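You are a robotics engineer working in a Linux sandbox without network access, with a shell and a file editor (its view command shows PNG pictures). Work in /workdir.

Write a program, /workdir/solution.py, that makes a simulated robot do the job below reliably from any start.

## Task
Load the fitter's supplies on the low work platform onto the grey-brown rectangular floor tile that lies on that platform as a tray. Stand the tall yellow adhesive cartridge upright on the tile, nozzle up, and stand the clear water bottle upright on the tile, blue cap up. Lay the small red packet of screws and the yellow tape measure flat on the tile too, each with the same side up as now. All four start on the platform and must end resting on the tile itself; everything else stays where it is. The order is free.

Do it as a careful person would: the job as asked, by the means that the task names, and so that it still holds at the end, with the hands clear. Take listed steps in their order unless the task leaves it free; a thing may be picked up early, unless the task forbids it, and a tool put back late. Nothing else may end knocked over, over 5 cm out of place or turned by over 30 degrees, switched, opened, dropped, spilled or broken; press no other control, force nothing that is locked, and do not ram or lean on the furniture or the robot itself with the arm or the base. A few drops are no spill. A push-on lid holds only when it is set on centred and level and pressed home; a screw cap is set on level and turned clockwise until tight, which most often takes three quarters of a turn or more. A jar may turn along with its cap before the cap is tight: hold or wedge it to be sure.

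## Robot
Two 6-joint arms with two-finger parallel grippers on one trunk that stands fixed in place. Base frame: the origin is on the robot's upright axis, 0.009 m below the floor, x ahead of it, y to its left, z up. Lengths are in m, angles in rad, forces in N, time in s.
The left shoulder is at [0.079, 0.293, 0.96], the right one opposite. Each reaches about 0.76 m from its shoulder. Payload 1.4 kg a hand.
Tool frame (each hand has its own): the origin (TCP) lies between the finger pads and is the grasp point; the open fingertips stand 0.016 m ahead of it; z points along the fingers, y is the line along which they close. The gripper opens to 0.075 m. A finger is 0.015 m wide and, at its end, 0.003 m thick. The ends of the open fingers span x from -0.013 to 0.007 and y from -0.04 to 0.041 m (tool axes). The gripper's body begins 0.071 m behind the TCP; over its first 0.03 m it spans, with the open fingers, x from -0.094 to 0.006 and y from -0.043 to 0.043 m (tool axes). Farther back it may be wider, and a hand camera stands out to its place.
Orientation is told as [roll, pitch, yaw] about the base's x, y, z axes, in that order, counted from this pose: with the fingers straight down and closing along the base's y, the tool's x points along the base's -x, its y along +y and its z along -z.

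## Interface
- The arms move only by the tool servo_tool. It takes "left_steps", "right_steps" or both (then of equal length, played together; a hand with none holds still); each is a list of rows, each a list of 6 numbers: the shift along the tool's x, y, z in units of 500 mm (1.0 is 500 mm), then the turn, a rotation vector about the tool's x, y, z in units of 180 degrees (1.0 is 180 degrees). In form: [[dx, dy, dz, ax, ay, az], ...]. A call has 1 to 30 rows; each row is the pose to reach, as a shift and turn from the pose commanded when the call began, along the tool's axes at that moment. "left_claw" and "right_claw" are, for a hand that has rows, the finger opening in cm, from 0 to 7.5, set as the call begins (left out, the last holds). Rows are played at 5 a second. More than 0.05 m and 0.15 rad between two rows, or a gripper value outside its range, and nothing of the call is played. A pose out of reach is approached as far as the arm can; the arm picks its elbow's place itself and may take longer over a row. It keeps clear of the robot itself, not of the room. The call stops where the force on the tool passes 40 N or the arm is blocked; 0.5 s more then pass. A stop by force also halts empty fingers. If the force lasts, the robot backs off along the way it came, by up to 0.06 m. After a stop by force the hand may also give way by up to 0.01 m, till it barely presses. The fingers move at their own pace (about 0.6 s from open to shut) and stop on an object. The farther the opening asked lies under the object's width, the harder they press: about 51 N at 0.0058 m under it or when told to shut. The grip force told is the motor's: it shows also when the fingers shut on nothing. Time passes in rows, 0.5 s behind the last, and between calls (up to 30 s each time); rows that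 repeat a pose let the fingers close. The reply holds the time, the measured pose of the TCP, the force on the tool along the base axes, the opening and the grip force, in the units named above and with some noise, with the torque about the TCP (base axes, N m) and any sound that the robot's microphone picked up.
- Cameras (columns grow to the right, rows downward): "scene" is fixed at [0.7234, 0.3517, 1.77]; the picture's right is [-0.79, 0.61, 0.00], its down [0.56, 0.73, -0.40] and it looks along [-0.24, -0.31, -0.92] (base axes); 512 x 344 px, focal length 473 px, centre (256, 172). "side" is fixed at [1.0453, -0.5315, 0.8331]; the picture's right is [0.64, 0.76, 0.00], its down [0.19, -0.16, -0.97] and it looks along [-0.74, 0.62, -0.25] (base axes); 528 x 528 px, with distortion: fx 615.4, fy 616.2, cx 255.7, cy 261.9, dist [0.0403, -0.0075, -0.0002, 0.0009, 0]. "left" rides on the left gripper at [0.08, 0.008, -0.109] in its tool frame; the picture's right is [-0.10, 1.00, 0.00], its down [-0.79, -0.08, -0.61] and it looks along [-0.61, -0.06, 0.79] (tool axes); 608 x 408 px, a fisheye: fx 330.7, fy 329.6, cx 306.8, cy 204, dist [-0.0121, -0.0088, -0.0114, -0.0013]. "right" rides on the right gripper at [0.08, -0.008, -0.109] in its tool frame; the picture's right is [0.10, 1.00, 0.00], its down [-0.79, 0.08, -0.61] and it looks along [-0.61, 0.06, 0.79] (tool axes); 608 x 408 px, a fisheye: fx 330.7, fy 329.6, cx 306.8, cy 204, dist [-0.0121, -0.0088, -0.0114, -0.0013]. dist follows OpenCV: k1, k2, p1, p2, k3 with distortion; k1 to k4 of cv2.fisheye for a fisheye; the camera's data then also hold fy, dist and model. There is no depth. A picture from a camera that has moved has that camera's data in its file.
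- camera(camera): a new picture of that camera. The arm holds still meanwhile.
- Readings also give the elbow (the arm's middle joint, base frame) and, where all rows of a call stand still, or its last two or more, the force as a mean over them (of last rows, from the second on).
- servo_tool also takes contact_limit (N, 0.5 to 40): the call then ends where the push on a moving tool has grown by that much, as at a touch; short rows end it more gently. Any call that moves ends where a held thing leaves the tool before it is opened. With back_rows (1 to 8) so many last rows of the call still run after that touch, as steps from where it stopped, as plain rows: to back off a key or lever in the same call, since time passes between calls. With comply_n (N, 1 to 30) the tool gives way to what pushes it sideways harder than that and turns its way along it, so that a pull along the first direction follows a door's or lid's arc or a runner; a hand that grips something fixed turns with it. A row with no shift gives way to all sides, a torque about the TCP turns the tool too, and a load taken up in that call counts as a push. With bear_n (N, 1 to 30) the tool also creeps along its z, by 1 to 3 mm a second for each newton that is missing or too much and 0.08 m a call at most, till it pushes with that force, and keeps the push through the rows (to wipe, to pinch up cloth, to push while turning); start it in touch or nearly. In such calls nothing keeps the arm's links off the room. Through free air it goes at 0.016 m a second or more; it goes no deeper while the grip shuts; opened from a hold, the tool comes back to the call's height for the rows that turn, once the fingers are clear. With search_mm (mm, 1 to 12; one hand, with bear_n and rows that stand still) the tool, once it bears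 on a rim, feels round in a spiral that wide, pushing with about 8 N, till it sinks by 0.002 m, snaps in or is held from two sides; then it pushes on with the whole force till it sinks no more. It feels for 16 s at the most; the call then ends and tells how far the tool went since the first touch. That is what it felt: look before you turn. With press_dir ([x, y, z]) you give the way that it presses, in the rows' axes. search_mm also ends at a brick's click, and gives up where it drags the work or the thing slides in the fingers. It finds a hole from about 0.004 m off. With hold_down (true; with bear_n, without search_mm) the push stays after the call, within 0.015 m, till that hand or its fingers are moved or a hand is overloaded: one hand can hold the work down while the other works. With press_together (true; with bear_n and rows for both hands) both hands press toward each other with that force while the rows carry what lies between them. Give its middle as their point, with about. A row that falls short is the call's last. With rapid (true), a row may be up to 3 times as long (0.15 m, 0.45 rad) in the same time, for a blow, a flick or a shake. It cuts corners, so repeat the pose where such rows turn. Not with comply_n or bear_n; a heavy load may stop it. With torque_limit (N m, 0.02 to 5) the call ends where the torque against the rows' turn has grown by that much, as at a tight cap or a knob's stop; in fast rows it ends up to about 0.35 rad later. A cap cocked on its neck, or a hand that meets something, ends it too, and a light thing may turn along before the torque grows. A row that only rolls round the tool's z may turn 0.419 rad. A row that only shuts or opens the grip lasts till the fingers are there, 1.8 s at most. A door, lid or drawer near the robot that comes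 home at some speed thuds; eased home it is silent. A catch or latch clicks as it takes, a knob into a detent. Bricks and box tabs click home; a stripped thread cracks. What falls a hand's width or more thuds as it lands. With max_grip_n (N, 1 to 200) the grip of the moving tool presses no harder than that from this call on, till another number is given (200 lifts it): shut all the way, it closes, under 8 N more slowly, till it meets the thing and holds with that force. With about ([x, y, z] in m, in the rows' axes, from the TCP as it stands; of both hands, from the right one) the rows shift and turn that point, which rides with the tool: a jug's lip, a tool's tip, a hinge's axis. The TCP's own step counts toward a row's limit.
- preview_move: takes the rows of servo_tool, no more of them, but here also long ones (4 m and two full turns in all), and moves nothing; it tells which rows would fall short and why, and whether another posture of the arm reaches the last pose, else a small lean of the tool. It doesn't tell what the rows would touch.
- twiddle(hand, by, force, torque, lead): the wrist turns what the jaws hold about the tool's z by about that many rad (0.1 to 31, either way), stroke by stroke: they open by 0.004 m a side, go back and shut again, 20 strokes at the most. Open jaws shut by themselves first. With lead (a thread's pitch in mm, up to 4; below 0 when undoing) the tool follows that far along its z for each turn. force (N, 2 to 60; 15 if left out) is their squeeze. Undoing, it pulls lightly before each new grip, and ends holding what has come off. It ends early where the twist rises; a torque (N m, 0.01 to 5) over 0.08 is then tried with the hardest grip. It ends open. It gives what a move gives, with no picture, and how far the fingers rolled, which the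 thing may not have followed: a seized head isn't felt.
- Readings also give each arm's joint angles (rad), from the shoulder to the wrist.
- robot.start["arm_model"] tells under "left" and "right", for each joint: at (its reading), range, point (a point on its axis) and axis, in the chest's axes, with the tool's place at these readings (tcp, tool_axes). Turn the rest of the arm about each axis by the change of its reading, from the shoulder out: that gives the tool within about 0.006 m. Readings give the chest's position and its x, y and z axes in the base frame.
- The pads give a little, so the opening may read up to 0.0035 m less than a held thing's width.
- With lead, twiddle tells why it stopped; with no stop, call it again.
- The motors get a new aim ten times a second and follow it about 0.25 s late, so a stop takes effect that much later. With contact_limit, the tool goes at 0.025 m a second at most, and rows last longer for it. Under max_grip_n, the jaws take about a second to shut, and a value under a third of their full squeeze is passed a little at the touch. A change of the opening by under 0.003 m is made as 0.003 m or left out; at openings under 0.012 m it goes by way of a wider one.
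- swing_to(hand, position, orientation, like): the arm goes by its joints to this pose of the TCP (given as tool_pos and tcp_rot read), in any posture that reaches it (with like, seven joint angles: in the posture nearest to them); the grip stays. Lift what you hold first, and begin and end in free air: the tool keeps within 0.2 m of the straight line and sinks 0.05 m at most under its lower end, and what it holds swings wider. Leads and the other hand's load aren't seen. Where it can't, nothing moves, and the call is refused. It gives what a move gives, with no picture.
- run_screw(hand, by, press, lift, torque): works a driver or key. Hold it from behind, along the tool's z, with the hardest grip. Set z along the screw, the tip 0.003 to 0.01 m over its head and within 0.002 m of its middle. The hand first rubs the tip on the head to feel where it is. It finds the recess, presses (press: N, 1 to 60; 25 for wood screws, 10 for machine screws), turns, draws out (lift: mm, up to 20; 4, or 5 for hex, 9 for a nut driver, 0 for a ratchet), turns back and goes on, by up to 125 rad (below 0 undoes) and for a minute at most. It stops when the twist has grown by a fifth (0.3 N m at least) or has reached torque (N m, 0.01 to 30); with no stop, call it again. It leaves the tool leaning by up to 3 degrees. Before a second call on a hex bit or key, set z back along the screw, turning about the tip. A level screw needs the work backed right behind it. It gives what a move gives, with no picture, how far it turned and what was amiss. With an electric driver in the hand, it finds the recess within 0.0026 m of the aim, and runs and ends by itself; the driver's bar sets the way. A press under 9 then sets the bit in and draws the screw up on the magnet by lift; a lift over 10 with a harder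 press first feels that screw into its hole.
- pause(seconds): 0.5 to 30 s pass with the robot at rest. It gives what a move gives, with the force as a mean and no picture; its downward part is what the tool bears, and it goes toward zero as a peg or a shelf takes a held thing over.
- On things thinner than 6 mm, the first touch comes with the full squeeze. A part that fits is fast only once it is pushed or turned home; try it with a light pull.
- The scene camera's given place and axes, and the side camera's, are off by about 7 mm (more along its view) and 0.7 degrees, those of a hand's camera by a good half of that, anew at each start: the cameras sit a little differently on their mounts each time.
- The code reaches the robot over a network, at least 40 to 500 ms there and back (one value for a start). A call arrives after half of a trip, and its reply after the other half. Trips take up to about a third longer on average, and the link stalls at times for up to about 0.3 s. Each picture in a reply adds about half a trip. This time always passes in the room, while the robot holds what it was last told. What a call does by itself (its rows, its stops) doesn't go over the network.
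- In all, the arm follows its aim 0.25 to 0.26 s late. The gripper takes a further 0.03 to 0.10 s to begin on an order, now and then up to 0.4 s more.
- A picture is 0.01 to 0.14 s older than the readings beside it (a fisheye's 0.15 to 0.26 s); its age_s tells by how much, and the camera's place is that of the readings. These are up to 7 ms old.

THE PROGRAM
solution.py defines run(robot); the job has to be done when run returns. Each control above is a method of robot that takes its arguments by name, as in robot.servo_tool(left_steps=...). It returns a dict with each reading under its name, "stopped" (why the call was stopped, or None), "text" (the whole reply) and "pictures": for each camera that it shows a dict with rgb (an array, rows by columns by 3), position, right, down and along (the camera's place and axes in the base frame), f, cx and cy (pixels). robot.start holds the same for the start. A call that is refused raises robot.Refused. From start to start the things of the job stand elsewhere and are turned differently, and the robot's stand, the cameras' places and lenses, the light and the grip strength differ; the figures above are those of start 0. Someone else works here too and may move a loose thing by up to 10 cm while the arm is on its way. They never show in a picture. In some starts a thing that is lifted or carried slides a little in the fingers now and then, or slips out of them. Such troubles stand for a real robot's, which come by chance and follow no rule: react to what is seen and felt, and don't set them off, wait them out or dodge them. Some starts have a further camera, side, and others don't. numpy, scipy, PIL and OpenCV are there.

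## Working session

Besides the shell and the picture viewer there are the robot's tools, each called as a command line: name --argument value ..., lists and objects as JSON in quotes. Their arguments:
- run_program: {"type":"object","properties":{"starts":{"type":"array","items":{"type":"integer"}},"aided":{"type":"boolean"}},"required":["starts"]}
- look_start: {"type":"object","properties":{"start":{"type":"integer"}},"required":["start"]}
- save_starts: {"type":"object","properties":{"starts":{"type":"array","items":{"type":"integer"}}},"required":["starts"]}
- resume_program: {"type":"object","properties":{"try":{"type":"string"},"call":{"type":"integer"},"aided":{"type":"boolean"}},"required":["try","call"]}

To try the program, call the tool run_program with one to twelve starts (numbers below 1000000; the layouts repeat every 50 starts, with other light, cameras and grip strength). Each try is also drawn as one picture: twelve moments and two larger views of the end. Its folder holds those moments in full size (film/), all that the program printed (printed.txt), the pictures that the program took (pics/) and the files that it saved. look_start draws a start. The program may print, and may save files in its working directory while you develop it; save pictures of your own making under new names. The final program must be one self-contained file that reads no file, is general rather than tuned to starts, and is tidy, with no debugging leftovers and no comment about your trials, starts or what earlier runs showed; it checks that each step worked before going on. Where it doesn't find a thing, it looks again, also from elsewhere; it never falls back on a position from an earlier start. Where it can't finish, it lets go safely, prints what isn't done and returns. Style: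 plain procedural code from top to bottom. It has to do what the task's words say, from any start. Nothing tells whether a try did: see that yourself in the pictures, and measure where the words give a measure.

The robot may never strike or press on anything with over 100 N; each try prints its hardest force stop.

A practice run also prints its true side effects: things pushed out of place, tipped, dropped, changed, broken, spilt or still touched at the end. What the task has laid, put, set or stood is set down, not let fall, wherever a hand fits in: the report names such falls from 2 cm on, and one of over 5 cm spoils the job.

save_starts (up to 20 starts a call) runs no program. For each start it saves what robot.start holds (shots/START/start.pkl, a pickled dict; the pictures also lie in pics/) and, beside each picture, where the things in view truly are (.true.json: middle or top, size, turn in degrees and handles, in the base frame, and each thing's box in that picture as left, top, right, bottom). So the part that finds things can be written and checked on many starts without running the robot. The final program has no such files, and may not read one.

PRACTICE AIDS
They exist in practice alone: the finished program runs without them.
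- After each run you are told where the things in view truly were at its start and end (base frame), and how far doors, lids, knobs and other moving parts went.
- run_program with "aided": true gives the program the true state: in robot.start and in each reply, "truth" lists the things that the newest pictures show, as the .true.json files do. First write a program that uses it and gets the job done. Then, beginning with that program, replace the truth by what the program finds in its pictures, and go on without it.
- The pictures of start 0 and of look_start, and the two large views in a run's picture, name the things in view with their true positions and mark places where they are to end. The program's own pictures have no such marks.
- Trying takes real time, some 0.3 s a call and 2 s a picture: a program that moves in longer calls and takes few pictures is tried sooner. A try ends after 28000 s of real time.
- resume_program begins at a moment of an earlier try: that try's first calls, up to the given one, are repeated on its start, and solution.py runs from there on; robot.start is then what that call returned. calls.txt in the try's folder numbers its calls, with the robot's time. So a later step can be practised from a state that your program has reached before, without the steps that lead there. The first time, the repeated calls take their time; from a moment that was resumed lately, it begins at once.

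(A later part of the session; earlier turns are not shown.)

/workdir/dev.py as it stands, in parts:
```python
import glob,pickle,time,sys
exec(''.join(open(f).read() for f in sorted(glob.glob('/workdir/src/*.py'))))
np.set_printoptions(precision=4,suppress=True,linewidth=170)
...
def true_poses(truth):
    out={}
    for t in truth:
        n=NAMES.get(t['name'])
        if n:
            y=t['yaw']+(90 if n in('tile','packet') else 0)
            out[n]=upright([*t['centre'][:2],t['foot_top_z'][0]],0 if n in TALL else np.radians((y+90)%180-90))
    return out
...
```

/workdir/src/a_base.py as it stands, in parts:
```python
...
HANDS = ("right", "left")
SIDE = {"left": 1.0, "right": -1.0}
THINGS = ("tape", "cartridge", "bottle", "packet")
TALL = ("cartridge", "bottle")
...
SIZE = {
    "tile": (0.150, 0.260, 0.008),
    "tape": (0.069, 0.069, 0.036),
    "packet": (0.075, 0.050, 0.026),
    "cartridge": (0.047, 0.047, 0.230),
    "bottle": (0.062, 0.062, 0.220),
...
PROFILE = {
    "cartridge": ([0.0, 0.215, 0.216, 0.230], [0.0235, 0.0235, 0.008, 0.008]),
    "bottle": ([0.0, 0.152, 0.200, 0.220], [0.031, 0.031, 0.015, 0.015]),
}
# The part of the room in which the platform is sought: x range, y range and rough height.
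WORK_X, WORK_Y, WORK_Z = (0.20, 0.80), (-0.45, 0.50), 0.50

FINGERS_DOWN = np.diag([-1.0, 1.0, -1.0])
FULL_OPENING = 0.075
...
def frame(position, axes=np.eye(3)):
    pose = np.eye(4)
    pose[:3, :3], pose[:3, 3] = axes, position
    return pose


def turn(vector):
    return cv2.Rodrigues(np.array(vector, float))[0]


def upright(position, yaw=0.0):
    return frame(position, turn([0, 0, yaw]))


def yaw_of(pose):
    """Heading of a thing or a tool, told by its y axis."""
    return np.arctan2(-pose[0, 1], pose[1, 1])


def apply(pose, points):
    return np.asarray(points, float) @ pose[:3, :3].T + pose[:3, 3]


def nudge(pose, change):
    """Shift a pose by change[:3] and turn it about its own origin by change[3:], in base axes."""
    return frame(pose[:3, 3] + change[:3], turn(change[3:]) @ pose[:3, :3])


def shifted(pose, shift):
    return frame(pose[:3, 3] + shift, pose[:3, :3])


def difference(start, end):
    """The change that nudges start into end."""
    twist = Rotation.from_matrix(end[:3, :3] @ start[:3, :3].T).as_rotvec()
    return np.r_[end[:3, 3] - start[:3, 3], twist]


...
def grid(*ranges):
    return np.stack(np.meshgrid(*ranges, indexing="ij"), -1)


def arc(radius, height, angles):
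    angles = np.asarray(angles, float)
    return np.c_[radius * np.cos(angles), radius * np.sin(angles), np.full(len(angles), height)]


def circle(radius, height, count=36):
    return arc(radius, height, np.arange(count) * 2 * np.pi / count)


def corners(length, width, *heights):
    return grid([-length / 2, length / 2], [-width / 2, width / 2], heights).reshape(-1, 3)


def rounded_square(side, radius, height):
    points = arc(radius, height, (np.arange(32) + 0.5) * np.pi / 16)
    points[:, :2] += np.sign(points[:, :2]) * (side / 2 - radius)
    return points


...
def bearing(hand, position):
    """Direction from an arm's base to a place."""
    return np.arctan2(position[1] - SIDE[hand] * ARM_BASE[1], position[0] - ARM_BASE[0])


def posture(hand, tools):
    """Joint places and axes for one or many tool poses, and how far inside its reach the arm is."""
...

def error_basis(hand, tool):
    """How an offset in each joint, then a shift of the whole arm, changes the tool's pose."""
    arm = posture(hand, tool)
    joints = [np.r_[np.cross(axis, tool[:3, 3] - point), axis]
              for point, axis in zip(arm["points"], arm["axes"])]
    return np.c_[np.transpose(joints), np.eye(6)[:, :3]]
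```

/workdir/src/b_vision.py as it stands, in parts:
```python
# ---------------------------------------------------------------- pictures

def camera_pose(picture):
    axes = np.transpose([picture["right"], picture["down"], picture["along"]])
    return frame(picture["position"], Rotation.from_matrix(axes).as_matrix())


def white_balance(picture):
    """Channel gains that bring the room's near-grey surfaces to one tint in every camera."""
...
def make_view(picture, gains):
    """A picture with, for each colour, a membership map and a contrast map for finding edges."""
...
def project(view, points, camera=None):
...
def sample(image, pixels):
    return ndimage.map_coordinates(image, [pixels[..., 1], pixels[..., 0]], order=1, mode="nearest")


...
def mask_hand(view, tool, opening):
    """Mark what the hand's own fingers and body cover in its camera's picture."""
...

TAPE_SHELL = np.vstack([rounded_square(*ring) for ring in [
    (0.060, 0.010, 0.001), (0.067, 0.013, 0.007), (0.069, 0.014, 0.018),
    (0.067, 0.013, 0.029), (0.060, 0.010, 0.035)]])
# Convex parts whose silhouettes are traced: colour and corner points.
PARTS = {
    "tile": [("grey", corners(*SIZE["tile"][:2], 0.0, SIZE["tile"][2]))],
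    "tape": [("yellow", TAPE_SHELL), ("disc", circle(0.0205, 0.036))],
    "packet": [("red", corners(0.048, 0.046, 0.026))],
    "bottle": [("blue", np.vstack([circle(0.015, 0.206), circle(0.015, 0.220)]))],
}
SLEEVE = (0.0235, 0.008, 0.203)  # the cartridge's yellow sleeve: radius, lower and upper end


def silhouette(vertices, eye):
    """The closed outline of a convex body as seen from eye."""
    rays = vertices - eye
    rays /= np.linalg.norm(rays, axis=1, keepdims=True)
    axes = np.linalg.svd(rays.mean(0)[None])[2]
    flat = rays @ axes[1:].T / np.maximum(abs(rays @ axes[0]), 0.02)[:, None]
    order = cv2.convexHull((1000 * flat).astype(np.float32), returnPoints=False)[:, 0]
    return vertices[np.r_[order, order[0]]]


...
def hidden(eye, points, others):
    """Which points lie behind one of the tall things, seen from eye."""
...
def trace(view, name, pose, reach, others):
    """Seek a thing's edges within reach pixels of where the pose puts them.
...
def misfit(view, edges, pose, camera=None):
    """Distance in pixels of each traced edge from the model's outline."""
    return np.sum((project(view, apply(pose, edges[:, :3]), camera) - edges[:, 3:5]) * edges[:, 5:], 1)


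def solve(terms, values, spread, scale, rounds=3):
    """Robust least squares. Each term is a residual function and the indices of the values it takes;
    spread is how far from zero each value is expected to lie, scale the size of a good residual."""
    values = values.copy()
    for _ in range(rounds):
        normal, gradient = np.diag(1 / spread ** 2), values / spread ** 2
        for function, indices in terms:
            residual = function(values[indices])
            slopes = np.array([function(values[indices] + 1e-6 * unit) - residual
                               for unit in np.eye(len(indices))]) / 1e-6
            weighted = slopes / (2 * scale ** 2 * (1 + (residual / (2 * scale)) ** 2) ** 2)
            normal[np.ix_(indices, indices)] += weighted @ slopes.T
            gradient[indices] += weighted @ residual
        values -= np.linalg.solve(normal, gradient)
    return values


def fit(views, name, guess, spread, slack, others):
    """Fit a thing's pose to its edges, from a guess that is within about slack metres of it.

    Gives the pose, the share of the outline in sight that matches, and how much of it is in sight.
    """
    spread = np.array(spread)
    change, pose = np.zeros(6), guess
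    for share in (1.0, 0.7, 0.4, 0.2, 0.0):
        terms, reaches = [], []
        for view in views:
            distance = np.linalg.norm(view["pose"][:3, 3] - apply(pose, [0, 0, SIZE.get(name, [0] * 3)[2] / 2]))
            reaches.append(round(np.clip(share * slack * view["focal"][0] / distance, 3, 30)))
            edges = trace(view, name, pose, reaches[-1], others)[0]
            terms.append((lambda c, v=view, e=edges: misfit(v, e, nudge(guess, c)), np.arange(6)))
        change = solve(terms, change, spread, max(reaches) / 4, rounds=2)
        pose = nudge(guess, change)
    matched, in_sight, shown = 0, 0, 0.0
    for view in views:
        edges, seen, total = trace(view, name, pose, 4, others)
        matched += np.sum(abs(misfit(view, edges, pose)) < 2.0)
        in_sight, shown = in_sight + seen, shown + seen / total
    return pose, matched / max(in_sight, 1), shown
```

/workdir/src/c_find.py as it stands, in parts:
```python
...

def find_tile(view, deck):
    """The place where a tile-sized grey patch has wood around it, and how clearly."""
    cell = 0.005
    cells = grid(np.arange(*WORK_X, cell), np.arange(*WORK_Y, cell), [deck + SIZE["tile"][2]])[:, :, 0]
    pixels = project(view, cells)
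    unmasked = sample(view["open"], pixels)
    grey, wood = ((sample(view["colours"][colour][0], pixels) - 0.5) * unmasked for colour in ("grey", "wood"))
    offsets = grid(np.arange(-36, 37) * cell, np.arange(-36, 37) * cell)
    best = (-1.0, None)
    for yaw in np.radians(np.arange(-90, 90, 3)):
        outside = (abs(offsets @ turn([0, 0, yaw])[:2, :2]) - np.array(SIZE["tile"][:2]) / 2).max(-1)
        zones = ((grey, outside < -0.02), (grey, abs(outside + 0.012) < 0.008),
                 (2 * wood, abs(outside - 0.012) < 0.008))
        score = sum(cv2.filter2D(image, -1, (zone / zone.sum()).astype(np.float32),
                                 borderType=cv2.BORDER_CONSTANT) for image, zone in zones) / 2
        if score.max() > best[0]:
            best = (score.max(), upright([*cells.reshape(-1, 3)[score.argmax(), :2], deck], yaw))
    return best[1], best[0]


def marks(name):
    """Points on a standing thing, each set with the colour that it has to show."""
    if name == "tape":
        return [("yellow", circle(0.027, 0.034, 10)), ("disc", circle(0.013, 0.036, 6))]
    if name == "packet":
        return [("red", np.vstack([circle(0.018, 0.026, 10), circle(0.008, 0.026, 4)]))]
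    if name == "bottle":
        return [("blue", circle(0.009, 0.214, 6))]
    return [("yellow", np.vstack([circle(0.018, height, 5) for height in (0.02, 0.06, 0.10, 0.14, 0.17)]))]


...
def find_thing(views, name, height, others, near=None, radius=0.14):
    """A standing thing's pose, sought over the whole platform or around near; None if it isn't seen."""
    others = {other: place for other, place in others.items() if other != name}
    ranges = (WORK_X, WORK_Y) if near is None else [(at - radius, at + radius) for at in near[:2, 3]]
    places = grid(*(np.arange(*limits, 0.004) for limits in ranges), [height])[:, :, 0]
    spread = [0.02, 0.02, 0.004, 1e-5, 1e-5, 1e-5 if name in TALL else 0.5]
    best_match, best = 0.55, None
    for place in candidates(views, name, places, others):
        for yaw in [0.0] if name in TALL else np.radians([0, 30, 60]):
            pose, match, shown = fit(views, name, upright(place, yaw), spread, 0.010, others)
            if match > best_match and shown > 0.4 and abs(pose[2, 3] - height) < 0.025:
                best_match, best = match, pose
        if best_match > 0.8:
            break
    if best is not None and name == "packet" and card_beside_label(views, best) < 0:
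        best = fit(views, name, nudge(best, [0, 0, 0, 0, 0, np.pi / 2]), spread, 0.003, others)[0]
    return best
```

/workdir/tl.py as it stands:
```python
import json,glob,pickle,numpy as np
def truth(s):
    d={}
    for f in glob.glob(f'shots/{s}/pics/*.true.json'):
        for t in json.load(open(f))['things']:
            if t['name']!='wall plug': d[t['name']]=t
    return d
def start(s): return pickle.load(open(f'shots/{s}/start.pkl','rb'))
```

```bash
cd /workdir; python3 - <<'E'
import re
def sub(f,a,b,cnt=1):
    s=open(f).read(); assert a in s,(f,a); open(f,'w').write(s.replace(a,b,cnt))
def between(f,a,b,new):
    s=open(f).read(); i=s.index(a); j=s.index(b,i) if b else len(s); open(f,'w').write(s[:i]+new+s[j:])
A,B='src/a_base.py','src/b_vision.py'
between(A,'def rounded_square','# ------','''def rounded_block(side, height):
    """Surface points of a square block with well rounded edges (a superellipsoid)."""
    ring = circle(1.0, 0.0, 40)
    ring /= np.sum(abs(ring) ** 6.9, 1, keepdims=True) ** (1 / 6.9)
    section = arc(1.0, 0.0, np.linspace(-1.15, 1.15, 9))
    section /= np.sum(abs(section) ** 4.4, 1, keepdims=True) ** (1 / 4.4)
    return np.vstack([ring * out * side / 2 + [0, 0, (1 + up) * height / 2] for out, up, _ in section])


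def tool_pose(position, yaw, tilt, lean=0.0):
    """Fingers down, tilted forward by tilt, leant sideways by lean and headed along yaw."""
    return frame(position, turn([0, 0, yaw]) @ turn([lean, 0, 0]) @ turn([0, -tilt, 0]) @ FINGERS_DOWN)


def between(start, end, shares):
    change = difference(start, end)
    return [nudge(start, change * share) for share in shares]


def outside(pose, size, points):
    """How far points lie outside a rectangle, seen from above (negative inside)."""
    local = apply(np.linalg.inv(pose), points)[..., :2]
    return (abs(local) - np.array(size[:2]) / 2).max(-1)


''')
sub(A,'    "tile": (0.150','    "deck": (0.305, 0.680, 0.0),\n    "tile": (0.150')
between(A,'def error_basis',None,'''def error_basis(hand, tool):
    """How the tool's pose changes with an offset in each joint, a shift of the arm and the wrist's sag."""
    arm = posture(hand, tool)
    joints = np.transpose([np.r_[np.cross(axis, tool[:3, 3] - point), axis]
                           for point, axis in zip(arm["points"], arm["axes"])])
    overhang = np.cross(tool[:3, 2], [0, 0, -1]) @ arm["axes"][3]
    return np.c_[joints, np.eye(6)[:, :3], joints[:, 3] * overhang]


''')
between(B,'TAPE_SHELL','def silhouette','''# Convex parts whose silhouettes are traced: colour and corner points.
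PARTS = {
    "tile": [("grey", corners(*SIZE["tile"][:2], 0.0065, SIZE["tile"][2]))],
    "tape": [("yellow", rounded_block(0.070, 0.0364)), ("disc", circle(0.0215, 0.036))],
    "packet": [("red", corners(0.049, 0.045, 0.026))],
    "bottle": [("blue", np.vstack([circle(0.0147, 0.2075), circle(0.0147, 0.220)]))],
}
SLEEVE = (0.0243, 0.010, 0.2044)  # the cartridge's yellow sleeve: radius, lower and upper end


''')
between(B,'def solve','def fit','''def solve(terms, values, mean, information, scale):
    """Two steps of robust least squares with a Gaussian prior; gives the values and their information.

    Each term is a residual function and the indices of the values that it takes; scale is the size
    of a good residual.
    """
    for _ in range(2):
        normal, gradient = information.copy(), information @ (values - mean)
        for function, indices in terms:
            residual = function(values[indices])
            slopes = np.array([function(values[indices] + 1e-6 * unit) - residual
                               for unit in np.eye(len(indices))]) / 1e-6
            weighted = slopes / (4 * scale ** 2 * (1 + (residual / (2 * scale)) ** 2) ** 2)
            normal[np.ix_(indices, indices)] += weighted @ slopes.T
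            gradient[indices] += weighted @ residual
        values = values - np.linalg.solve(normal, gradient)
    return values, normal


''')
sub(B,'    spread = np.array(spread)\n','    information = np.diag(1 / np.square(spread))\n')
sub(B,'solve(terms, change, spread, max(reaches) / 4, rounds=2)','solve(terms, change, 0.0, information, max(reaches) / 4)[0]')
C='src/c_find.py'
between(C,'def find_tile','def marks','''def find_rectangle(view, size, height, colour, surround, patch=None):
    """Where a level rectangle of one colour has another around it, and how clearly.

    The tile's pose may be given as patch: its area then counts as having the colour.
    """
    cell = 0.005
    cells = grid(np.arange(*WORK_X, cell), np.arange(*WORK_Y, cell), [height + size[2]])[:, :, 0]
    pixels = project(view, cells)
    inner, outer = ((sample(view["colours"][name][0], pixels) - 0.5) * sample(view["open"], pixels)
                    for name in (colour, surround))
    if patch is not None:
        inner[outside(patch, SIZE["tile"], cells) < -0.02] = 0.5
    steps = np.arange(-int(np.hypot(*size[:2]) / 2 / cell) - 5, int(np.hypot(*size[:2]) / 2 / cell) + 6)
    offsets = grid(steps * cell, steps * cell, [0.0])[:, :, 0]
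    best, best_score = None, -np.inf
    for yaw in np.radians(np.arange(-90, 90, 2)):
        edge = outside(upright([0, 0, 0], yaw), size, offsets)
        zones = ((inner / 2, edge < -0.02), (inner / 2, abs(edge + 0.011) < 0.009), (outer, abs(edge - 0.011) < 0.009))
        score = sum(cv2.filter2D(image, -1, (zone / zone.sum()).astype(np.float32), borderType=cv2.BORDER_CONSTANT)
                    for image, zone in zones)
        if score.max() > best_score:
            best, best_score = upright([*cells.reshape(-1, 3)[score.argmax(), :2], height], yaw), score.max()
    return best, best_score


def standing_spread(name):
    """How far a fit may move a standing thing, as a change for nudge."""
    return [0.02, 0.02, 0.004, 1e-5, 1e-5, 1e-5 if name in TALL else 0.5]


''')
sub(C,'    spread = [0.02, 0.02, 0.004, 1e-5, 1e-5, 1e-5 if name in TALL else 0.5]\n','    spread = standing_spread(name)\n')
sub(A,'(0.20, 0.80), (-0.45, 0.50)','(0.18, 0.82), (-0.52, 0.54)')
E
cat > ed.py <<'E'
import glob
def _find(a):
    fs=[f for f in sorted(glob.glob('/workdir/src/*.py')) if a in open(f).read()]
    assert len(fs)==1 and open(fs[0]).read().count(a)==1,(a,fs)
    return fs[0]
def sub(a,b):
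    f=_find(a);s=open(f).read();open(f,'w').write(s.replace(a,b))
def func(name,new):
    import re
    f=_find('def '+name+'(');s=open(f).read();i=s.index('def '+name+'(')
    m=re.search(r'\n\n\n(?=\S)',s[i:]);j=i+m.end() if m else len(s)
    open(f,'w').write(s[:i]+(new.strip('\n')+'\n\n\n' if new else '')+s[j:])
E
cat > src/d_world.py <<'E'
# ---------------------------------------------------------------- what is known of the world

# One vector with its covariance holds the deck's height, each thing's x, y, height over the deck
# and yaw, each arm's errors (see error_basis) and the error of the scene camera's pose.
PARTS_OF_STATE = {"height": 1, "tile": 4, **dict.fromkeys(THINGS, 4), "right": 10, "left": 10, "scene": 6}
STATE_SIZE = sum(PARTS_OF_STATE.values())
INDEX = dict(zip(PARTS_OF_STATE, np.split(np.arange(STATE_SIZE), np.cumsum(list(PARTS_OF_STATE.values())))))
HAND_PLAY = [0.001] * 3 + [0.005] * 3  # what is left of a hand's error from picture to picture


def read_tool(reading, hand):
    axes = Rotation.from_euler("xyz", reading[f"{hand}_tcp_rot"]).as_matrix() @ FINGERS_DOWN
    return frame(reading[f"{hand}_tool_pos"], axes)


def set_state(world, key, values, covariance):
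    index = INDEX[key]
    world["state"][index] = values
    world["covariance"][index], world["covariance"][:, index] = 0.0, 0.0
    world["covariance"][np.ix_(index, index)] = covariance


def new_world(start):
    world = {"reading": start, "state": np.zeros(STATE_SIZE), "covariance": np.eye(STATE_SIZE),
             "poses": {}, "views": [], "mount": {}, "given_mount": {},
             "opening": dict.fromkeys(HANDS, FULL_OPENING),
             "gains": {camera: white_balance(start["pictures"][camera]) for camera in ("scene", *HANDS)}}
    set_state(world, "height", WORK_Z, 0.02 ** 2)
    set_state(world, "scene", 0.0, np.diag(np.square([0.006, 0.006, 0.012, 0.01, 0.01, 0.01])))
    for hand in HANDS:
        # The arms' errors are large in angle, but small at the fingertips over the work.
        typical = tool_pose([0.42, 0.15 * SIDE[hand], 0.75], 0.0, 0.0)
        mixing = np.eye(10)
        mixing[6:9, :6] = -error_basis(hand, typical)[:3, :6]
        mixing *= [0.015, 0.02, 0.02, 0.06, 0.03, 0.07, 0.005, 0.005, 0.004, 0.015]
        set_state(world, hand, np.r_[np.zeros(9), 0.018], mixing @ mixing.T)
        mount = np.linalg.inv(read_tool(start, hand)) @ camera_pose(start["pictures"][hand])
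        world["mount"][hand] = world["given_mount"][hand] = mount
    return world


def deck_height(world):
    return world["state"][0]


def tool_error(world, hand, tool):
    return error_basis(hand, tool) @ world["state"][INDEX[hand]]


def true_tool(world, hand):
    tool = read_tool(world["reading"], hand)
    return nudge(tool, tool_error(world, hand, tool))


def footprint(name):
    """Discs that make up a thing seen from above: their middles and their radius."""
    if name in TALL:
        return np.zeros((1, 3)), SIZE[name][0] / 2
    radius = 0.014 if name == "tape" else 0.006
    sides = [np.linspace(radius - side / 2, side / 2 - radius, 4) for side in SIZE[name][:2]]
    return np.delete(grid(*sides, [0.0]).reshape(-1, 3), [5, 6, 9, 10], 0), radius


def tile_margins(world, name, pose):
    """How far a thing's outermost and innermost points lie within the tile's edges."""
    middles, radius = footprint(name)
    within = -outside(world["poses"]["tile"], SIZE["tile"], apply(pose, middles))
    return within.min() - radius, within.max() + radius


def set_pose(world, name, pose):
    """Take a thing to be about here, whatever was known of it before."""
    level, doubt = 0.0, 0.0005
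    if name != "tile":
        least, most = tile_margins(world, name, pose)
        if least > -0.008:
            level = SIZE["tile"][2]
        elif most > 0.0:
            level, doubt = SIZE["tile"][2] / 2, 0.005
    world["poses"][name] = upright([*pose[:2, 3], deck_height(world) + level], yaw_of(pose))
    set_state(world, name, [*pose[:2, 3], level, yaw_of(pose)],
              np.diag(np.square([0.03, 0.03, doubt, 1e-4 if name in TALL else 0.2])))


def view_pose(view, errors, play):
    if view["camera"] == "scene":
        return nudge(view["given"], errors)
    return nudge(view["tool"], view["basis"] @ errors + play) @ view["mount"]


def take_view(robot, world, camera):
    view = make_view(robot.camera(camera=camera)["pictures"][camera], world["gains"][camera])
    view.update(camera=camera, given=view["pose"])
    if camera in HANDS:
        tool = view["given"] @ np.linalg.inv(world["given_mount"][camera])
        view.update(tool=tool, basis=error_basis(camera, tool), mount=world["mount"][camera])
    view["pose"] = view_pose(view, world["state"][INDEX[camera]], 0.0)
    if camera in HANDS:
        mask_hand(view, view["pose"] @ np.linalg.inv(view["mount"]), world["reading"][f"{camera}_grip_width"])
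    return view


def adjust(world, views, names, reaches, keep=True):
    """Fit the things' places and the cameras' errors together to the edges in these views.

    A view's "seen" may hold, in its camera's frame, where it was found to show a thing: the first
    edges are sought there. With keep, the state's covariance takes in what the views tell.
    """
    size = STATE_SIZE + 6 * len(views)
    mean = np.r_[world["state"], np.zeros(6 * len(views))]
    information = np.diag(np.r_[np.zeros(STATE_SIZE), 1 / np.square(HAND_PLAY * len(views))])
    drift = np.zeros(STATE_SIZE)
    for name in names:
        drift[INDEX[name][:2]] = 0.0005 ** 2
    information[:STATE_SIZE, :STATE_SIZE] = np.linalg.inv(world["covariance"] + np.diag(drift))
    plays = np.arange(STATE_SIZE, size).reshape(-1, 6)
    placing = np.concatenate([INDEX[key] for key in ("height", *names)])

    def places(part):
        return {name: upright([x, y, part[0] + level], yaw)
                for name, (x, y, level, yaw) in zip(names, part[1:len(placing)].reshape(-1, 4))}

    def residuals(part, view, edges):
        camera = view_pose(view, part[len(placing):-6], part[-6:])
        return np.concatenate([misfit(view, edges[name], pose, camera) for name, pose in places(part).items()])

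    values = mean
    for reach in reaches:
        terms = []
        for view, play in zip(views, plays):
            seen = view.pop("seen", {})
            edges = {name: trace(view, name, view["pose"] @ seen[name] if name in seen else world["poses"][name],
                                 4 if name in seen else reach, world["poses"])[0] for name in names}
            terms.append((lambda part, v=view, e=edges: residuals(part, v, e),
                          np.r_[placing, INDEX[view["camera"]], play]))
        values, normal = solve(terms, values, mean, information, reach / 4)
        world["poses"].update(places(values[placing]))
        for view, play in zip(views, plays):
            view["pose"] = view_pose(view, values[INDEX[view["camera"]]], values[play])
    world["state"] = values[:STATE_SIZE].copy()
    if keep:
        world["covariance"] = np.linalg.inv(normal)[:STATE_SIZE, :STATE_SIZE]


def calibrate_mount(world, hand, view):
    """Learn where a hand's camera really sits from the outline of its open fingers."""
    view["open"] = np.ones_like(view["open"])
    tool = view["pose"] @ np.linalg.inv(view["mount"])
    tool, match, _ = fit([view], "fingers", tool, [0.004] * 6, 0.010, {})
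    if match > 0.6:
        world["mount"][hand] = np.linalg.inv(tool) @ view["pose"]
    return match > 0.6


def find_tile(world, view):
    pose, score = find_rectangle(view, SIZE["tile"], deck_height(world), "grey", "wood")
    pose, match, _ = fit([view], "tile", pose, [0.03, 0.03, 0.02, 0.05, 0.05, 0.1], 0.015, world["poses"])
    return pose if score > 0.4 and match > 0.45 else None


def calibrate(world, views):
    """Bring the first views into agreement, by the tile and then by all the things."""
    usable = []
    for view in views:
        tile = find_tile(world, view)
        if tile is not None and np.linalg.norm(tile[:2, 3] - world["poses"]["tile"][:2, 3]) < 0.10:
            view["seen"] = {"tile": np.linalg.inv(view["pose"]) @ tile}
            usable.append(view)
    if len({view["camera"] for view in usable}) < 3:
        return False
    adjust(world, usable, ["tile"], (100, 16, 10, 6, 4), keep=False)
    for view in views:
        if not any(view is other for other in usable):
            view["pose"] = view_pose(view, world["state"][INDEX[view["camera"]]], 0.0)
    for reaches in ((8, 6, 4), (5, 3, 3)):
        for name in ("bottle", "cartridge", "tape", "packet"):
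            pose = find_thing(views, name, deck_height(world), world["poses"])
            if pose is not None:
                set_pose(world, name, pose)
        adjust(world, views, list(world["poses"]), reaches, keep=reaches[-1] == 3)
    return True


def update(world, view):
    """Check every thing in sight against a new view, follow those that have moved, and adjust."""
    view["seen"] = {}
    for name in ("bottle", "cartridge", "tape", "packet", "tile"):
        if name not in world["poses"]:
            continue
        expected = world["poses"][name]
        _, in_sight, total = trace(view, name, expected, 3, world["poses"])
        if in_sight < 0.25 * total:
            continue
        pose, match, _ = fit([view], name, expected, standing_spread(name), 0.009, world["poses"])
        moved = np.linalg.norm(difference(expected, pose) * [1, 1, 1, 0, 0, 0.1]) > 0.009
        if name == "tile":
            if moved or match < 0.4:
                continue
        elif moved or match < 0.6:
            pose = find_thing([view], name, deck_height(world) + 0.003, world["poses"], near=expected)
            if pose is None:
                if in_sight > 0.6 * total and match < 0.35:
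                    del world["poses"][name]
                continue
            set_pose(world, name, pose)
        view["seen"][name] = np.linalg.inv(view["pose"]) @ pose
    found = dict(view["seen"])
    if found:
        adjust(world, [view], list(found), (16, 5, 3))
    world["views"].append(view)
    return found


def look(robot, world, camera):
    """Take a picture and learn from it. Gives the things that it shows, posed as this camera sees them."""
    view = take_view(robot, world, camera)
    found = update(world, view)
    eye = view_pose(view, world["state"][INDEX[camera]], 0.0)
    return {name: eye @ pose for name, pose in found.items()}


def clutter(world):
    """Points over the deck where the recent views show something else than the deck and the job's things."""
    cell = 0.005
    sides = [np.arange(0.015 - side / 2, side / 2 - 0.015, cell) for side in SIZE["deck"][:2]]
    points = apply(world["deck"], grid(*sides, np.arange(0.012, 0.08, 0.008)))
    suspect, free = np.zeros(points.shape[:-1], bool), np.zeros(points.shape[:-1], bool)
    for view in world["views"]:
        eye, pixels = view["pose"][:3, 3], project(view, points)
        if eye[2] < deck_height(world) + 0.15:
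            continue
        ground = eye + (points - eye) * (eye[2] - deck_height(world)) / (eye[2] - points[..., 2:])
        telling = ((sample(view["open"], pixels) > 0.99) & ~hidden(eye, ground, world["poses"])
                   & (outside(world["deck"], SIZE["deck"], ground) < -0.012))
        known = np.max([view["colours"][colour][0] for colour in ("wood", "yellow", "red")], 0)
        plain = ((sample(cv2.GaussianBlur(known, (0, 0), 1.0), pixels) > 0.6)
                 | (outside(world["poses"]["tile"], SIZE["tile"], ground) < 0.010)
                 & (sample(view["colours"]["grey"][0], pixels) > 0.2))
        free |= telling & plain
        suspect |= telling & ~plain
    for name, pose in world["poses"].items():
        free |= outside(pose, SIZE[name], points) < 0.004
    labels, _ = ndimage.label(suspect & ~free)
    return points[(labels > 0) & (np.bincount(labels.ravel())[labels] > 40)]


E
cat > src/e_plan.py <<'E'
# ---------------------------------------------------------------- planning

# For each thing: the TCP's height on it, the opening to take it with, the squeeze in N, the tilts
# of the hand in degrees (the favourite first) and the halts on the way in, as (back, up) from the grasp.
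GRASP = {
    "tape": {"height": 0.024, "opening": 0.075, "squeeze": 40, "tilts": (20, 10, 0, 26, 32, 37, 42),
             "halts": ((0.02, 0.11), (0.0, 0.043))},
    "packet": {"height": 0.0215, "opening": 0.064, "squeeze": 20, "tilts": (20, 10, 0, 26, 32, 37, 42),
               "halts": ((0.02, 0.11), (0.0, 0.045))},
    "cartridge": {"height": 0.175, "opening": 0.075, "squeeze": 35, "tilts": (40, 30, 20, 50, 60),
                  "halts": ((0.05, 0.095), (0.035, 0.035))},
    "bottle": {"height": 0.214, "opening": 0.060, "squeeze": 40, "tilts": (35, 25, 15, 45, 55),
               "halts": ((0.03, 0.065), (0.01, 0.030))},
}
TRAVEL_HEIGHT = 0.31  # of the TCP over the deck: the hand passes over everything
ROBOT_BEAM = grid([0.17], np.arange(-0.42, 0.42, 0.01), np.arange(0.80, 0.90, 0.01)).reshape(-1, 3)
LEAST_SPARE = 0.008  # of an arm's reach


def surface(name):
    """Points on a thing's surface, in its own frame."""
    length, width, height = SIZE[name]
    levels = np.linspace(0, height, round(height / 0.009) + 1)
    if name in TALL:
        return np.vstack([circle(np.interp(level, *PROFILE[name]), level, 20) for level in levels])
    if name == "tape":
        return rounded_block(length, height)
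    sides = [np.linspace(-side / 2, side / 2, round(side / 0.007)) for side in (length, width)]
    return grid(*sides, levels).reshape(-1, 3)


def obstacles(world, without):
    things = [apply(pose, surface(name)) for name, pose in world["poses"].items() if name not in (without, "tile")]
    return cKDTree(np.vstack([ROBOT_BEAM, world["clutter"], *things]))


def hand_balls(opening):
    """The gripper and its camera as balls in the tool frame: x, y, z and radius."""
    balls = []
    for z, front, thickness in [(0.014, -0.007, 0.003), (0.005, -0.015, 0.004), (-0.005, -0.023, 0.006),
                                (-0.015, -0.030, 0.008), (-0.027, -0.040, 0.013), (-0.040, -0.058, 0.018),
                                (-0.052, -0.088, 0.023), (-0.066, -0.088, 0.023)]:
        for share, side in itertools.product((0.0, 0.33, 0.67, 1.0), (-1, 1)):
            out = opening / 2 + thickness * (1 - 0.5 * share ** 2) - 0.002
            balls.append([0.005 + share * (front - 0.005), side * out, z, 0.002])
    balls += [[x, y, -0.082, 0.02] for x in (-0.078, -0.044, -0.01) for y in (-0.027, 0.0, 0.027)]
    balls += [[-0.044, 0.0, z, 0.033] for z in (-0.115, -0.145, -0.175)]
    balls += [[x, 0.0, -0.122, 0.012] for x in (0.0, 0.02, 0.04, 0.06)]
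    return np.array(balls + [[0.088, y, -0.119, 0.018] for y in (-0.008, 0.008)])


def clearance(hand, tools, opening, tree):
    """For each tool pose: the gap between the arm and the obstacles (up to 4 cm), and the spare reach."""
    tools = np.asarray(tools)
    arm, balls = posture(hand, tools), hand_balls(opening)
    elbow, knuckle, wrist = arm["points"][2:5]
    links = [wrist + 0.06 * arm["axes"][4]] + [knuckle + share * (elbow - knuckle) for share in (0, 0.2, 0.4)]
    middles = np.concatenate([balls[:, :3] @ tools[:, :3, :3].transpose(0, 2, 1) + tools[:, None, :3, 3],
                              np.stack(links, 1)], 1)
    gaps = tree.query(middles, distance_upper_bound=0.085)[0] - np.r_[balls[:, 3], [0.045] * len(links)]
    return np.minimum(gaps.min(1), 0.04), arm["spare"]


def way_in(world, name, grasp):
    """The poses from travel height down to a grasp, ending with it."""
    yaw = yaw_of(grasp)
    halts = [shifted(grasp, turn([0, 0, yaw]) @ [-back, 0, up]) for back, up in GRASP[name]["halts"]]
    x, y = halts[0][:2, 3]
    return [frame([max(x, 0.36), y, deck_height(world) + TRAVEL_HEIGHT], grasp[:3, :3]), *halts, grasp]


def rate_way(world, hand, name, grasp, tree):
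    """A score for going to a grasp or leaving it; minus infinity where that is not safe."""
    if posture(hand, grasp)["spare"] < LEAST_SPARE:
        return -np.inf
    way = way_in(world, name, grasp)
    high = between(way[0], way[1], (0, 0.25, 0.5, 0.75, 1))
    gaps, spare = clearance(hand, high + between(way[-2], grasp, (0, 0.5, 1)), GRASP[name]["opening"], tree)
    gap = min(gaps[:len(high)].min() - 0.008, gaps.min())
    if gap < 0.002 or spare.min() < LEAST_SPARE:
        return -np.inf
    return -3 * np.exp(-gap / 0.008) - 3 * np.exp(-spare.min() / 0.008)


def grasps(world, name, tree):
    """All safe ways to take a thing where it is. In each, hold is the tool's pose in the thing's frame."""
    pose, spec = world["poses"][name], GRASP[name]
    options = []
    for hand in HANDS:
        ahead = bearing(hand, pose[:3, 3]) - yaw_of(pose)
        if name in TALL:
            yaws, shifts, leans = ahead + np.radians(np.arange(-60, 61, 15)), (0.0,), (0,)
        elif name == "tape":
            yaws, shifts, leans = np.radians([0, 90, 180, 270]), (0.0,), (0,)
        else:
            yaws, shifts, leans = np.radians([0, 180]), (0.0, -0.007, 0.007, -0.014, 0.014), (0, -5, 5, -10, 10)
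        for yaw, tilt, shift, lean in itertools.product(yaws, spec["tilts"], shifts, np.radians(leans)):
            position = turn([0, 0, yaw]) @ [shift - (0.002 if name in TALL else 0.007), 0, spec["height"]]
            grasp = tool_pose(position + [0, 0, 0.03 * abs(lean)], yaw, np.radians(tilt), lean)
            score = (rate_way(world, hand, name, pose @ grasp, tree) - abs(tilt - spec["tilts"][0]) / 50
                     - 25 * abs(shift) - 6 * abs(lean) - 0.5 * (1 - np.cos(yaw - ahead)))
            if score > -np.inf:
                options.append({"name": name, "hand": hand, "grasp": grasp, "score": score,
                                "hold": tool_pose(position, yaw, np.radians(tilt))})
    return sorted(options, key=lambda option: -option["score"])


def many_upright(positions, yaws):
    poses = np.tile(np.eye(4), (len(yaws), 1, 1))
    poses[:, :3, :3], poses[:, :3, 3] = Rotation.from_rotvec(np.outer(yaws, [0, 0, 1])).as_matrix(), positions
    return poses


def arrange(world, order, hands):
    """Places on the tile for the things still to be loaded, in this order and by these hands.

    An evolutionary search keeps wide the gaps between the things, to the tile's edges, to the limit
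    of reach, and between the tall things and a hand that later lays a flat one.
    """
    tile, count = world["poses"]["tile"], 700
    hand_discs = (np.array([[x, y, 0.0] for x in (0.005, -0.03, -0.06) for y in (-0.032, 0.032)]
                           + [[x, 0.0, 0.0] for x in (0.005, -0.10, -0.14)]), 0.028)

    def placed(poses, discs):
        return discs[0] @ poses[:, :3, :3].transpose(0, 2, 1) + poses[:, None, :3, 3], discs[1]

    def gap(first, second):
        apart = first[0][:, :, None, :2] - second[0][:, None, :, :2]
        return np.sqrt(np.sum(apart ** 2, -1).min((1, 2))) - first[1] - second[1]

    def rate(layouts):
        there = {name: placed(pose[None], footprint(name)) for name, pose in world["poses"].items()
                 if name in THINGS and name not in order}
        margins, poses = [], {}
        for name, (u, v, yaw) in zip(order, layouts.transpose(1, 2, 0)):
            positions = apply(tile, np.c_[u, v, np.full(len(u), SIZE["tile"][2])])
            poses[name] = many_upright(positions, yaw)
            discs = placed(poses[name], footprint(name))
            margins.append(-outside(tile, SIZE["tile"], discs[0]).max(1) - discs[1] - 0.004 * (name in TALL))
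            hold = tool_pose([-0.005, 0, GRASP[name]["height"]], 0.0, np.radians(max(GRASP[name]["tilts"]) - 4))
            spares = []
            for hand in hands[name]:
                facing = many_upright(positions, bearing(hand, positions.T)) if name in TALL else poses[name]
                spares.append(posture(hand, facing @ hold)["spare"])
            margins.append(1.5 * (np.max(spares, 0) - LEAST_SPARE))
            for other in there:
                margins.append(gap(discs, there[other]) - 0.002 - 0.014 * (name in TALL and other in TALL))
                if other in TALL and name not in TALL:
                    margins.append(gap(placed(poses[name], hand_discs), there[other]) - 0.002)
            there[name] = discs
        return np.exp(-np.array(margins) / 0.004).sum(0), np.min(margins, 0), poses

    random = np.random.default_rng(0)
    extent = np.array([0.045, 0.10, 1.0])
    finalists = []
    for _ in range(6):
        layouts = random.uniform(-1, 1, (count, len(order), 3)) * extent
        for step in np.geomspace(0.4, 0.01, 22):
            elite = layouts[np.argsort(rate(layouts)[0])[:count // 20]]
            noise = random.normal(0, step, layouts.shape) * (random.random((count, len(order), 1)) < 0.6)
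            layouts = np.tile(elite, (20, 1, 1)) + noise * extent
            layouts[:len(elite)] = elite
        finalists.append(layouts[0])
    cost, margin, poses = rate(np.array(finalists))
    return {name: poses[name][cost.argmin()] for name in order}, margin[cost.argmin()]


def best_transfer(world, options, places, tree):
    """The best pair of a grasp and one of the places, which come with a score each; None if there is none."""
    best = None
    for option, (place, bonus) in itertools.product(options, places):
        name, hand, hold = option["name"], option["hand"], option["hold"]
        heading = bearing(hand, place[:3, 3]) if name in TALL else yaw_of(place)
        for twist in np.radians((0, -15, 15, -30, 30, -50, 50) if name in TALL else (0, -6, 6)):
            score = option["score"] + bonus - abs(twist) * (0.3 if name in TALL else 3.0)
            if best is None or score > best["score"]:
                target = upright(place[:3, 3], heading + twist - yaw_of(hold))
                score += rate_way(world, hand, name, target @ hold, tree)
                if score > (-np.inf if best is None else best["score"]):
                    best = {**option, "score": score, "target": target}
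    return best


def resting_places(world, name, hand, tree):
    """Free places on the deck from which this hand can take a thing with any tilt, with their scores."""
    sides = [np.arange(0.06 - side / 2, side / 2 - 0.06, 0.02) for side in SIZE["deck"][:2]]
    spots = apply(world["deck"], grid(*sides, [0.0]).reshape(-1, 3))
    free = (outside(world["poses"]["tile"], SIZE["tile"], spots) > 0.058) & (tree.query(spots + [0, 0, 0.02])[0] > 0.065)
    hold = tool_pose([0, 0, GRASP[name]["height"]], 0.0, np.radians(max(GRASP[name]["tilts"])))
    places = []
    for spot in spots[free]:
        place = upright(spot, bearing(hand, spot))
        distance = np.linalg.norm(spot - world["poses"][name][:3, 3])
        places.append((place, rate_way(world, hand, name, place @ hold, tree) - 3 * distance))
    return sorted((entry for entry in places if entry[1] > -np.inf), key=lambda entry: -entry[1])[:25]


def plan_next(world, waiting):
    """The next transfer: onto the tile if any thing can go there, else to a place where it is easier to take."""
    world["clutter"] = clutter(world)
    trees = {name: obstacles(world, name) for name in waiting if name in world["poses"]}
    hands = dict.fromkeys(waiting, HANDS)
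    for name in trees:
        hands[name] = sorted({option["hand"] for option in grasps(world, name, cKDTree(ROBOT_BEAM))}) or HANDS
    detours = []
    for name, tree in trees.items():
        options = grasps(world, name, tree)
        if not options:
            continue
        order = [name] + [other for other in waiting if other != name]
        places, margin = arrange(world, order, {**hands, name: sorted({option["hand"] for option in options})})
        plan = best_transfer(world, options, [(places[name], 0.0)], tree) if margin > 0.002 else None
        if plan is not None:
            return plan
        detours.append((name, options, order))
    for name, options, order in detours:
        place = arrange(world, order, dict.fromkeys(order, HANDS))[0][name]
        hand = "left" if place[1, 3] > 0 or abs(yaw_of(place) - bearing("left", place[:3, 3])) < 0.35 else "right"
        plan = (best_transfer(world, options, [(place, 0.0)], trees[name])
                or best_transfer(world, options, resting_places(world, name, hand, trees[name]), trees[name]))
        if plan is not None:
            return plan
    return None


def carry_path(world, plan, start, hold):
    """A low way for a held thing from the tool pose start to just over its target, around what is in the way."""
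    name, hand = plan["name"], plan["hand"]
    tree, end = obstacles(world, name), plan["target"] @ hold
    load = apply(np.linalg.inv(hold), surface(name)[::3])
    detours = grid(np.arange(-0.16, 0.17, 0.04), np.arange(-0.16, 0.17, 0.04), [0.0]).reshape(-1, 3)
    choices = itertools.product((0.032, 0.045, 0.06, 0.075, 0.10, 0.26), detours)
    best, best_gap = None, -np.inf
    for lift, detour in sorted(choices, key=lambda choice: choice[0] + 0.12 * np.linalg.norm(choice[1])):
        first, last = (shifted(pose, [0, 0, deck_height(world) + lift + hold[2, 3] - pose[2, 3]]) for pose in (start, end))
        middle = shifted(between(first, last, [0.5])[0], detour)
        tools = np.array(between(first, middle, np.linspace(0.1, 1, 10)) + between(middle, last, np.linspace(0.1, 0.9, 9)))
        if posture(hand, np.array([first, *tools, last]))["spare"].min() < LEAST_SPARE / 2:
            continue
        if outside(world["deck"], SIZE["deck"], middle[:3, 3]) > -0.03:
            continue
        points = load @ tools[:, :3, :3].transpose(0, 2, 1) + tools[:, None, :3, 3]
        gap = min(clearance(hand, tools, SIZE[name][1], tree)[0].min(),
                  tree.query(points, distance_upper_bound=0.04)[0].min())
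        if gap > best_gap + 0.001:
            best, best_gap = [first, middle, last], gap
        if best_gap > 0.016:
            break
    return best if best_gap > 0.004 else None


E
cat > t_plan.py <<'E'
from dev import *
from tl import truth,start
for s in [int(a) for a in sys.argv[1:]] or range(20):
    w=new_world(start(s));T=truth(s);TP=true_poses(T.values());w['state'][0]=TP['tile'][2,3];w['poses']=dict(TP)
    t=time.time()
    hands={n:sorted({o['hand'] for o in grasps(w,n,cKDTree(ROBOT_BEAM))}) for n in THINGS};t1=time.time()-t
    w['clutter']=np.zeros((0,3));ok=[n for n in THINGS if grasps(w,n,obstacles(w,n))]
    P,m=arrange(w,list(THINGS),hands)
    print(s,'%.1f %.1f'%(t1,time.time()-t),'m %.1f'%(m*1000),''.join(n[0] for n in ok),*[(n[0],''.join(h[0] for h in hands[n]),*(1000*(np.linalg.inv(TP['tile'])@P[n])[:2,3]).round().astype(int).tolist(),*([] if n in TALL else [round(np.degrees(yaw_of(P[n])-yaw_of(TP['tile'])))])) for n in THINGS])
E
python3 t_plan.py
```

```text
0 0.3 2.3 m 7.4 tcb ('t', 'lr', -19, -14, 32) ('c', 'lr', 37, 37) ('b', 'lr', 27, -82) ('p', 'l', -25, 87, -23)
1 0.3 2.2 m 6.0 tcb ('t', 'lr', -20, -11, 33) ('c', 'lr', 36, 38) ('b', 'lr', 25, -81) ('p', 'l', -27, 91, -17)
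2 0.4 2.3 m 10.2 tcbp ('t', 'lr', -21, -13, 25) ('c', 'lr', 37, 30) ('b', 'lr', -28, 83) ('p', 'lr', 18, -80, 24)
3 0.3 2.0 m 10.9 tcb ('t', 'lr', 22, 15, 25) ('c', 'lr', -37, -28) ('b', 'lr', 28, -83) ('p', 'l', -24, 92, 1)
4 0.3 2.2 m 10.6 tcbp ('t', 'lr', -23, -12, 24) ('c', 'lr', 37, 29) ('b', 'lr', -28, 83) ('p', 'lr', 18, -79, 24)
5 0.3 2.2 m 9.7 tcbp ('t', 'r', -20, -16, 36) ('c', 'lr', 37, 29) ('b', 'lr', 27, -82) ('p', 'l', -24, 87, -17)
6 0.4 2.5 m 10.5 tcbp ('t', 'lr', 28, 16, 1) ('c', 'lr', -37, -31) ('b', 'lr', 29, -83) ('p', 'lr', -20, 89, 4)
7 0.3 2.3 m 10.8 tcbp ('t', 'lr', 25, 16, 15) ('c', 'lr', -37, -31) ('b', 'lr', 29, -83) ('p', 'l', -22, 89, 1)
8 0.3 2.5 m 10.1 tcbp ('t', 'lr', -20, -14, 37) ('c', 'lr', 37, 32) ('b', 'lr', 27, -82) ('p', 'l', -27, 94, -1)
9 0.4 2.6 m 11.1 tcb ('t', 'lr', -22, -15, 25) ('c', 'lr', 36, 28) ('b', 'lr', -27, 83) ('p', 'lr', 23, -91, 1)
10 0.4 2.3 m 8.0 tcb ('t', 'lr', -20, -11, 29) ('c', 'lr', 37, 35) ('b', 'lr', 26, -81) ('p', 'l', -26, 90, -15)
11 0.3 2.2 m 9.8 tcbp ('t', 'r', -28, 14, 88) ('c', 'lr', 38, -29) ('b', 'lr', -27, -82) ('p', 'l', -8, 90, -1)
12 0.3 2.1 m 2.8 tcbp ('t', 'lr', -31, -79, 0) ('c', 'lr', 39, -93) ('b', 'lr', 21, 0) ('p', 'l', -31, 96, -12)
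13 0.3 2.1 m -0.9 tcbp ('t', 'lr', -16, -3, 30) ('c', 'lr', 35, 61) ('b', 'lr', 24, -78) ('p', 'l', -34, 97, -17)
14 0.3 2.1 m 0.5 tcbp ('t', 'lr', -17, -4, 41) ('c', 'lr', 34, 53) ('b', 'lr', 25, -80) ('p', 'l', -32, 95, -20)
15 0.4 2.4 m 10.3 tcbp ('t', 'lr', -22, -17, 26) ('c', 'lr', 37, 27) ('b', 'lr', -27, 82) ('p', 'lr', 23, -91, 0)
16 0.3 2.1 m 8.5 tcbp ('t', 'lr', -31, -85, 0) ('c', 'lr', 39, -94) ('b', 'lr', 24, -6) ('p', 'l', -23, 89, -3)
17 0.3 2.4 m -8.3 tcbp ('t', 'lr', -21, 4, -5) ('c', 'lr', 34, 68) ('b', 'lr', 11, -80) ('p', 'l', -41, 99, -34)
18 0.3 2.2 m 10.0 tcb ('t', 'lr', 28, 14, 0) ('c', 'lr', -38, -32) ('b', 'lr', 29, -84) ('p', 'l', -11, 89, 3)
19 0.2 1.9 m 6.4 tcbp ('t', 'lr', -19, -12, 34) ('c', 'lr', 36, 39) ('b', 'lr', 26, -81) ('p', 'l', -26, 89, -20)
```

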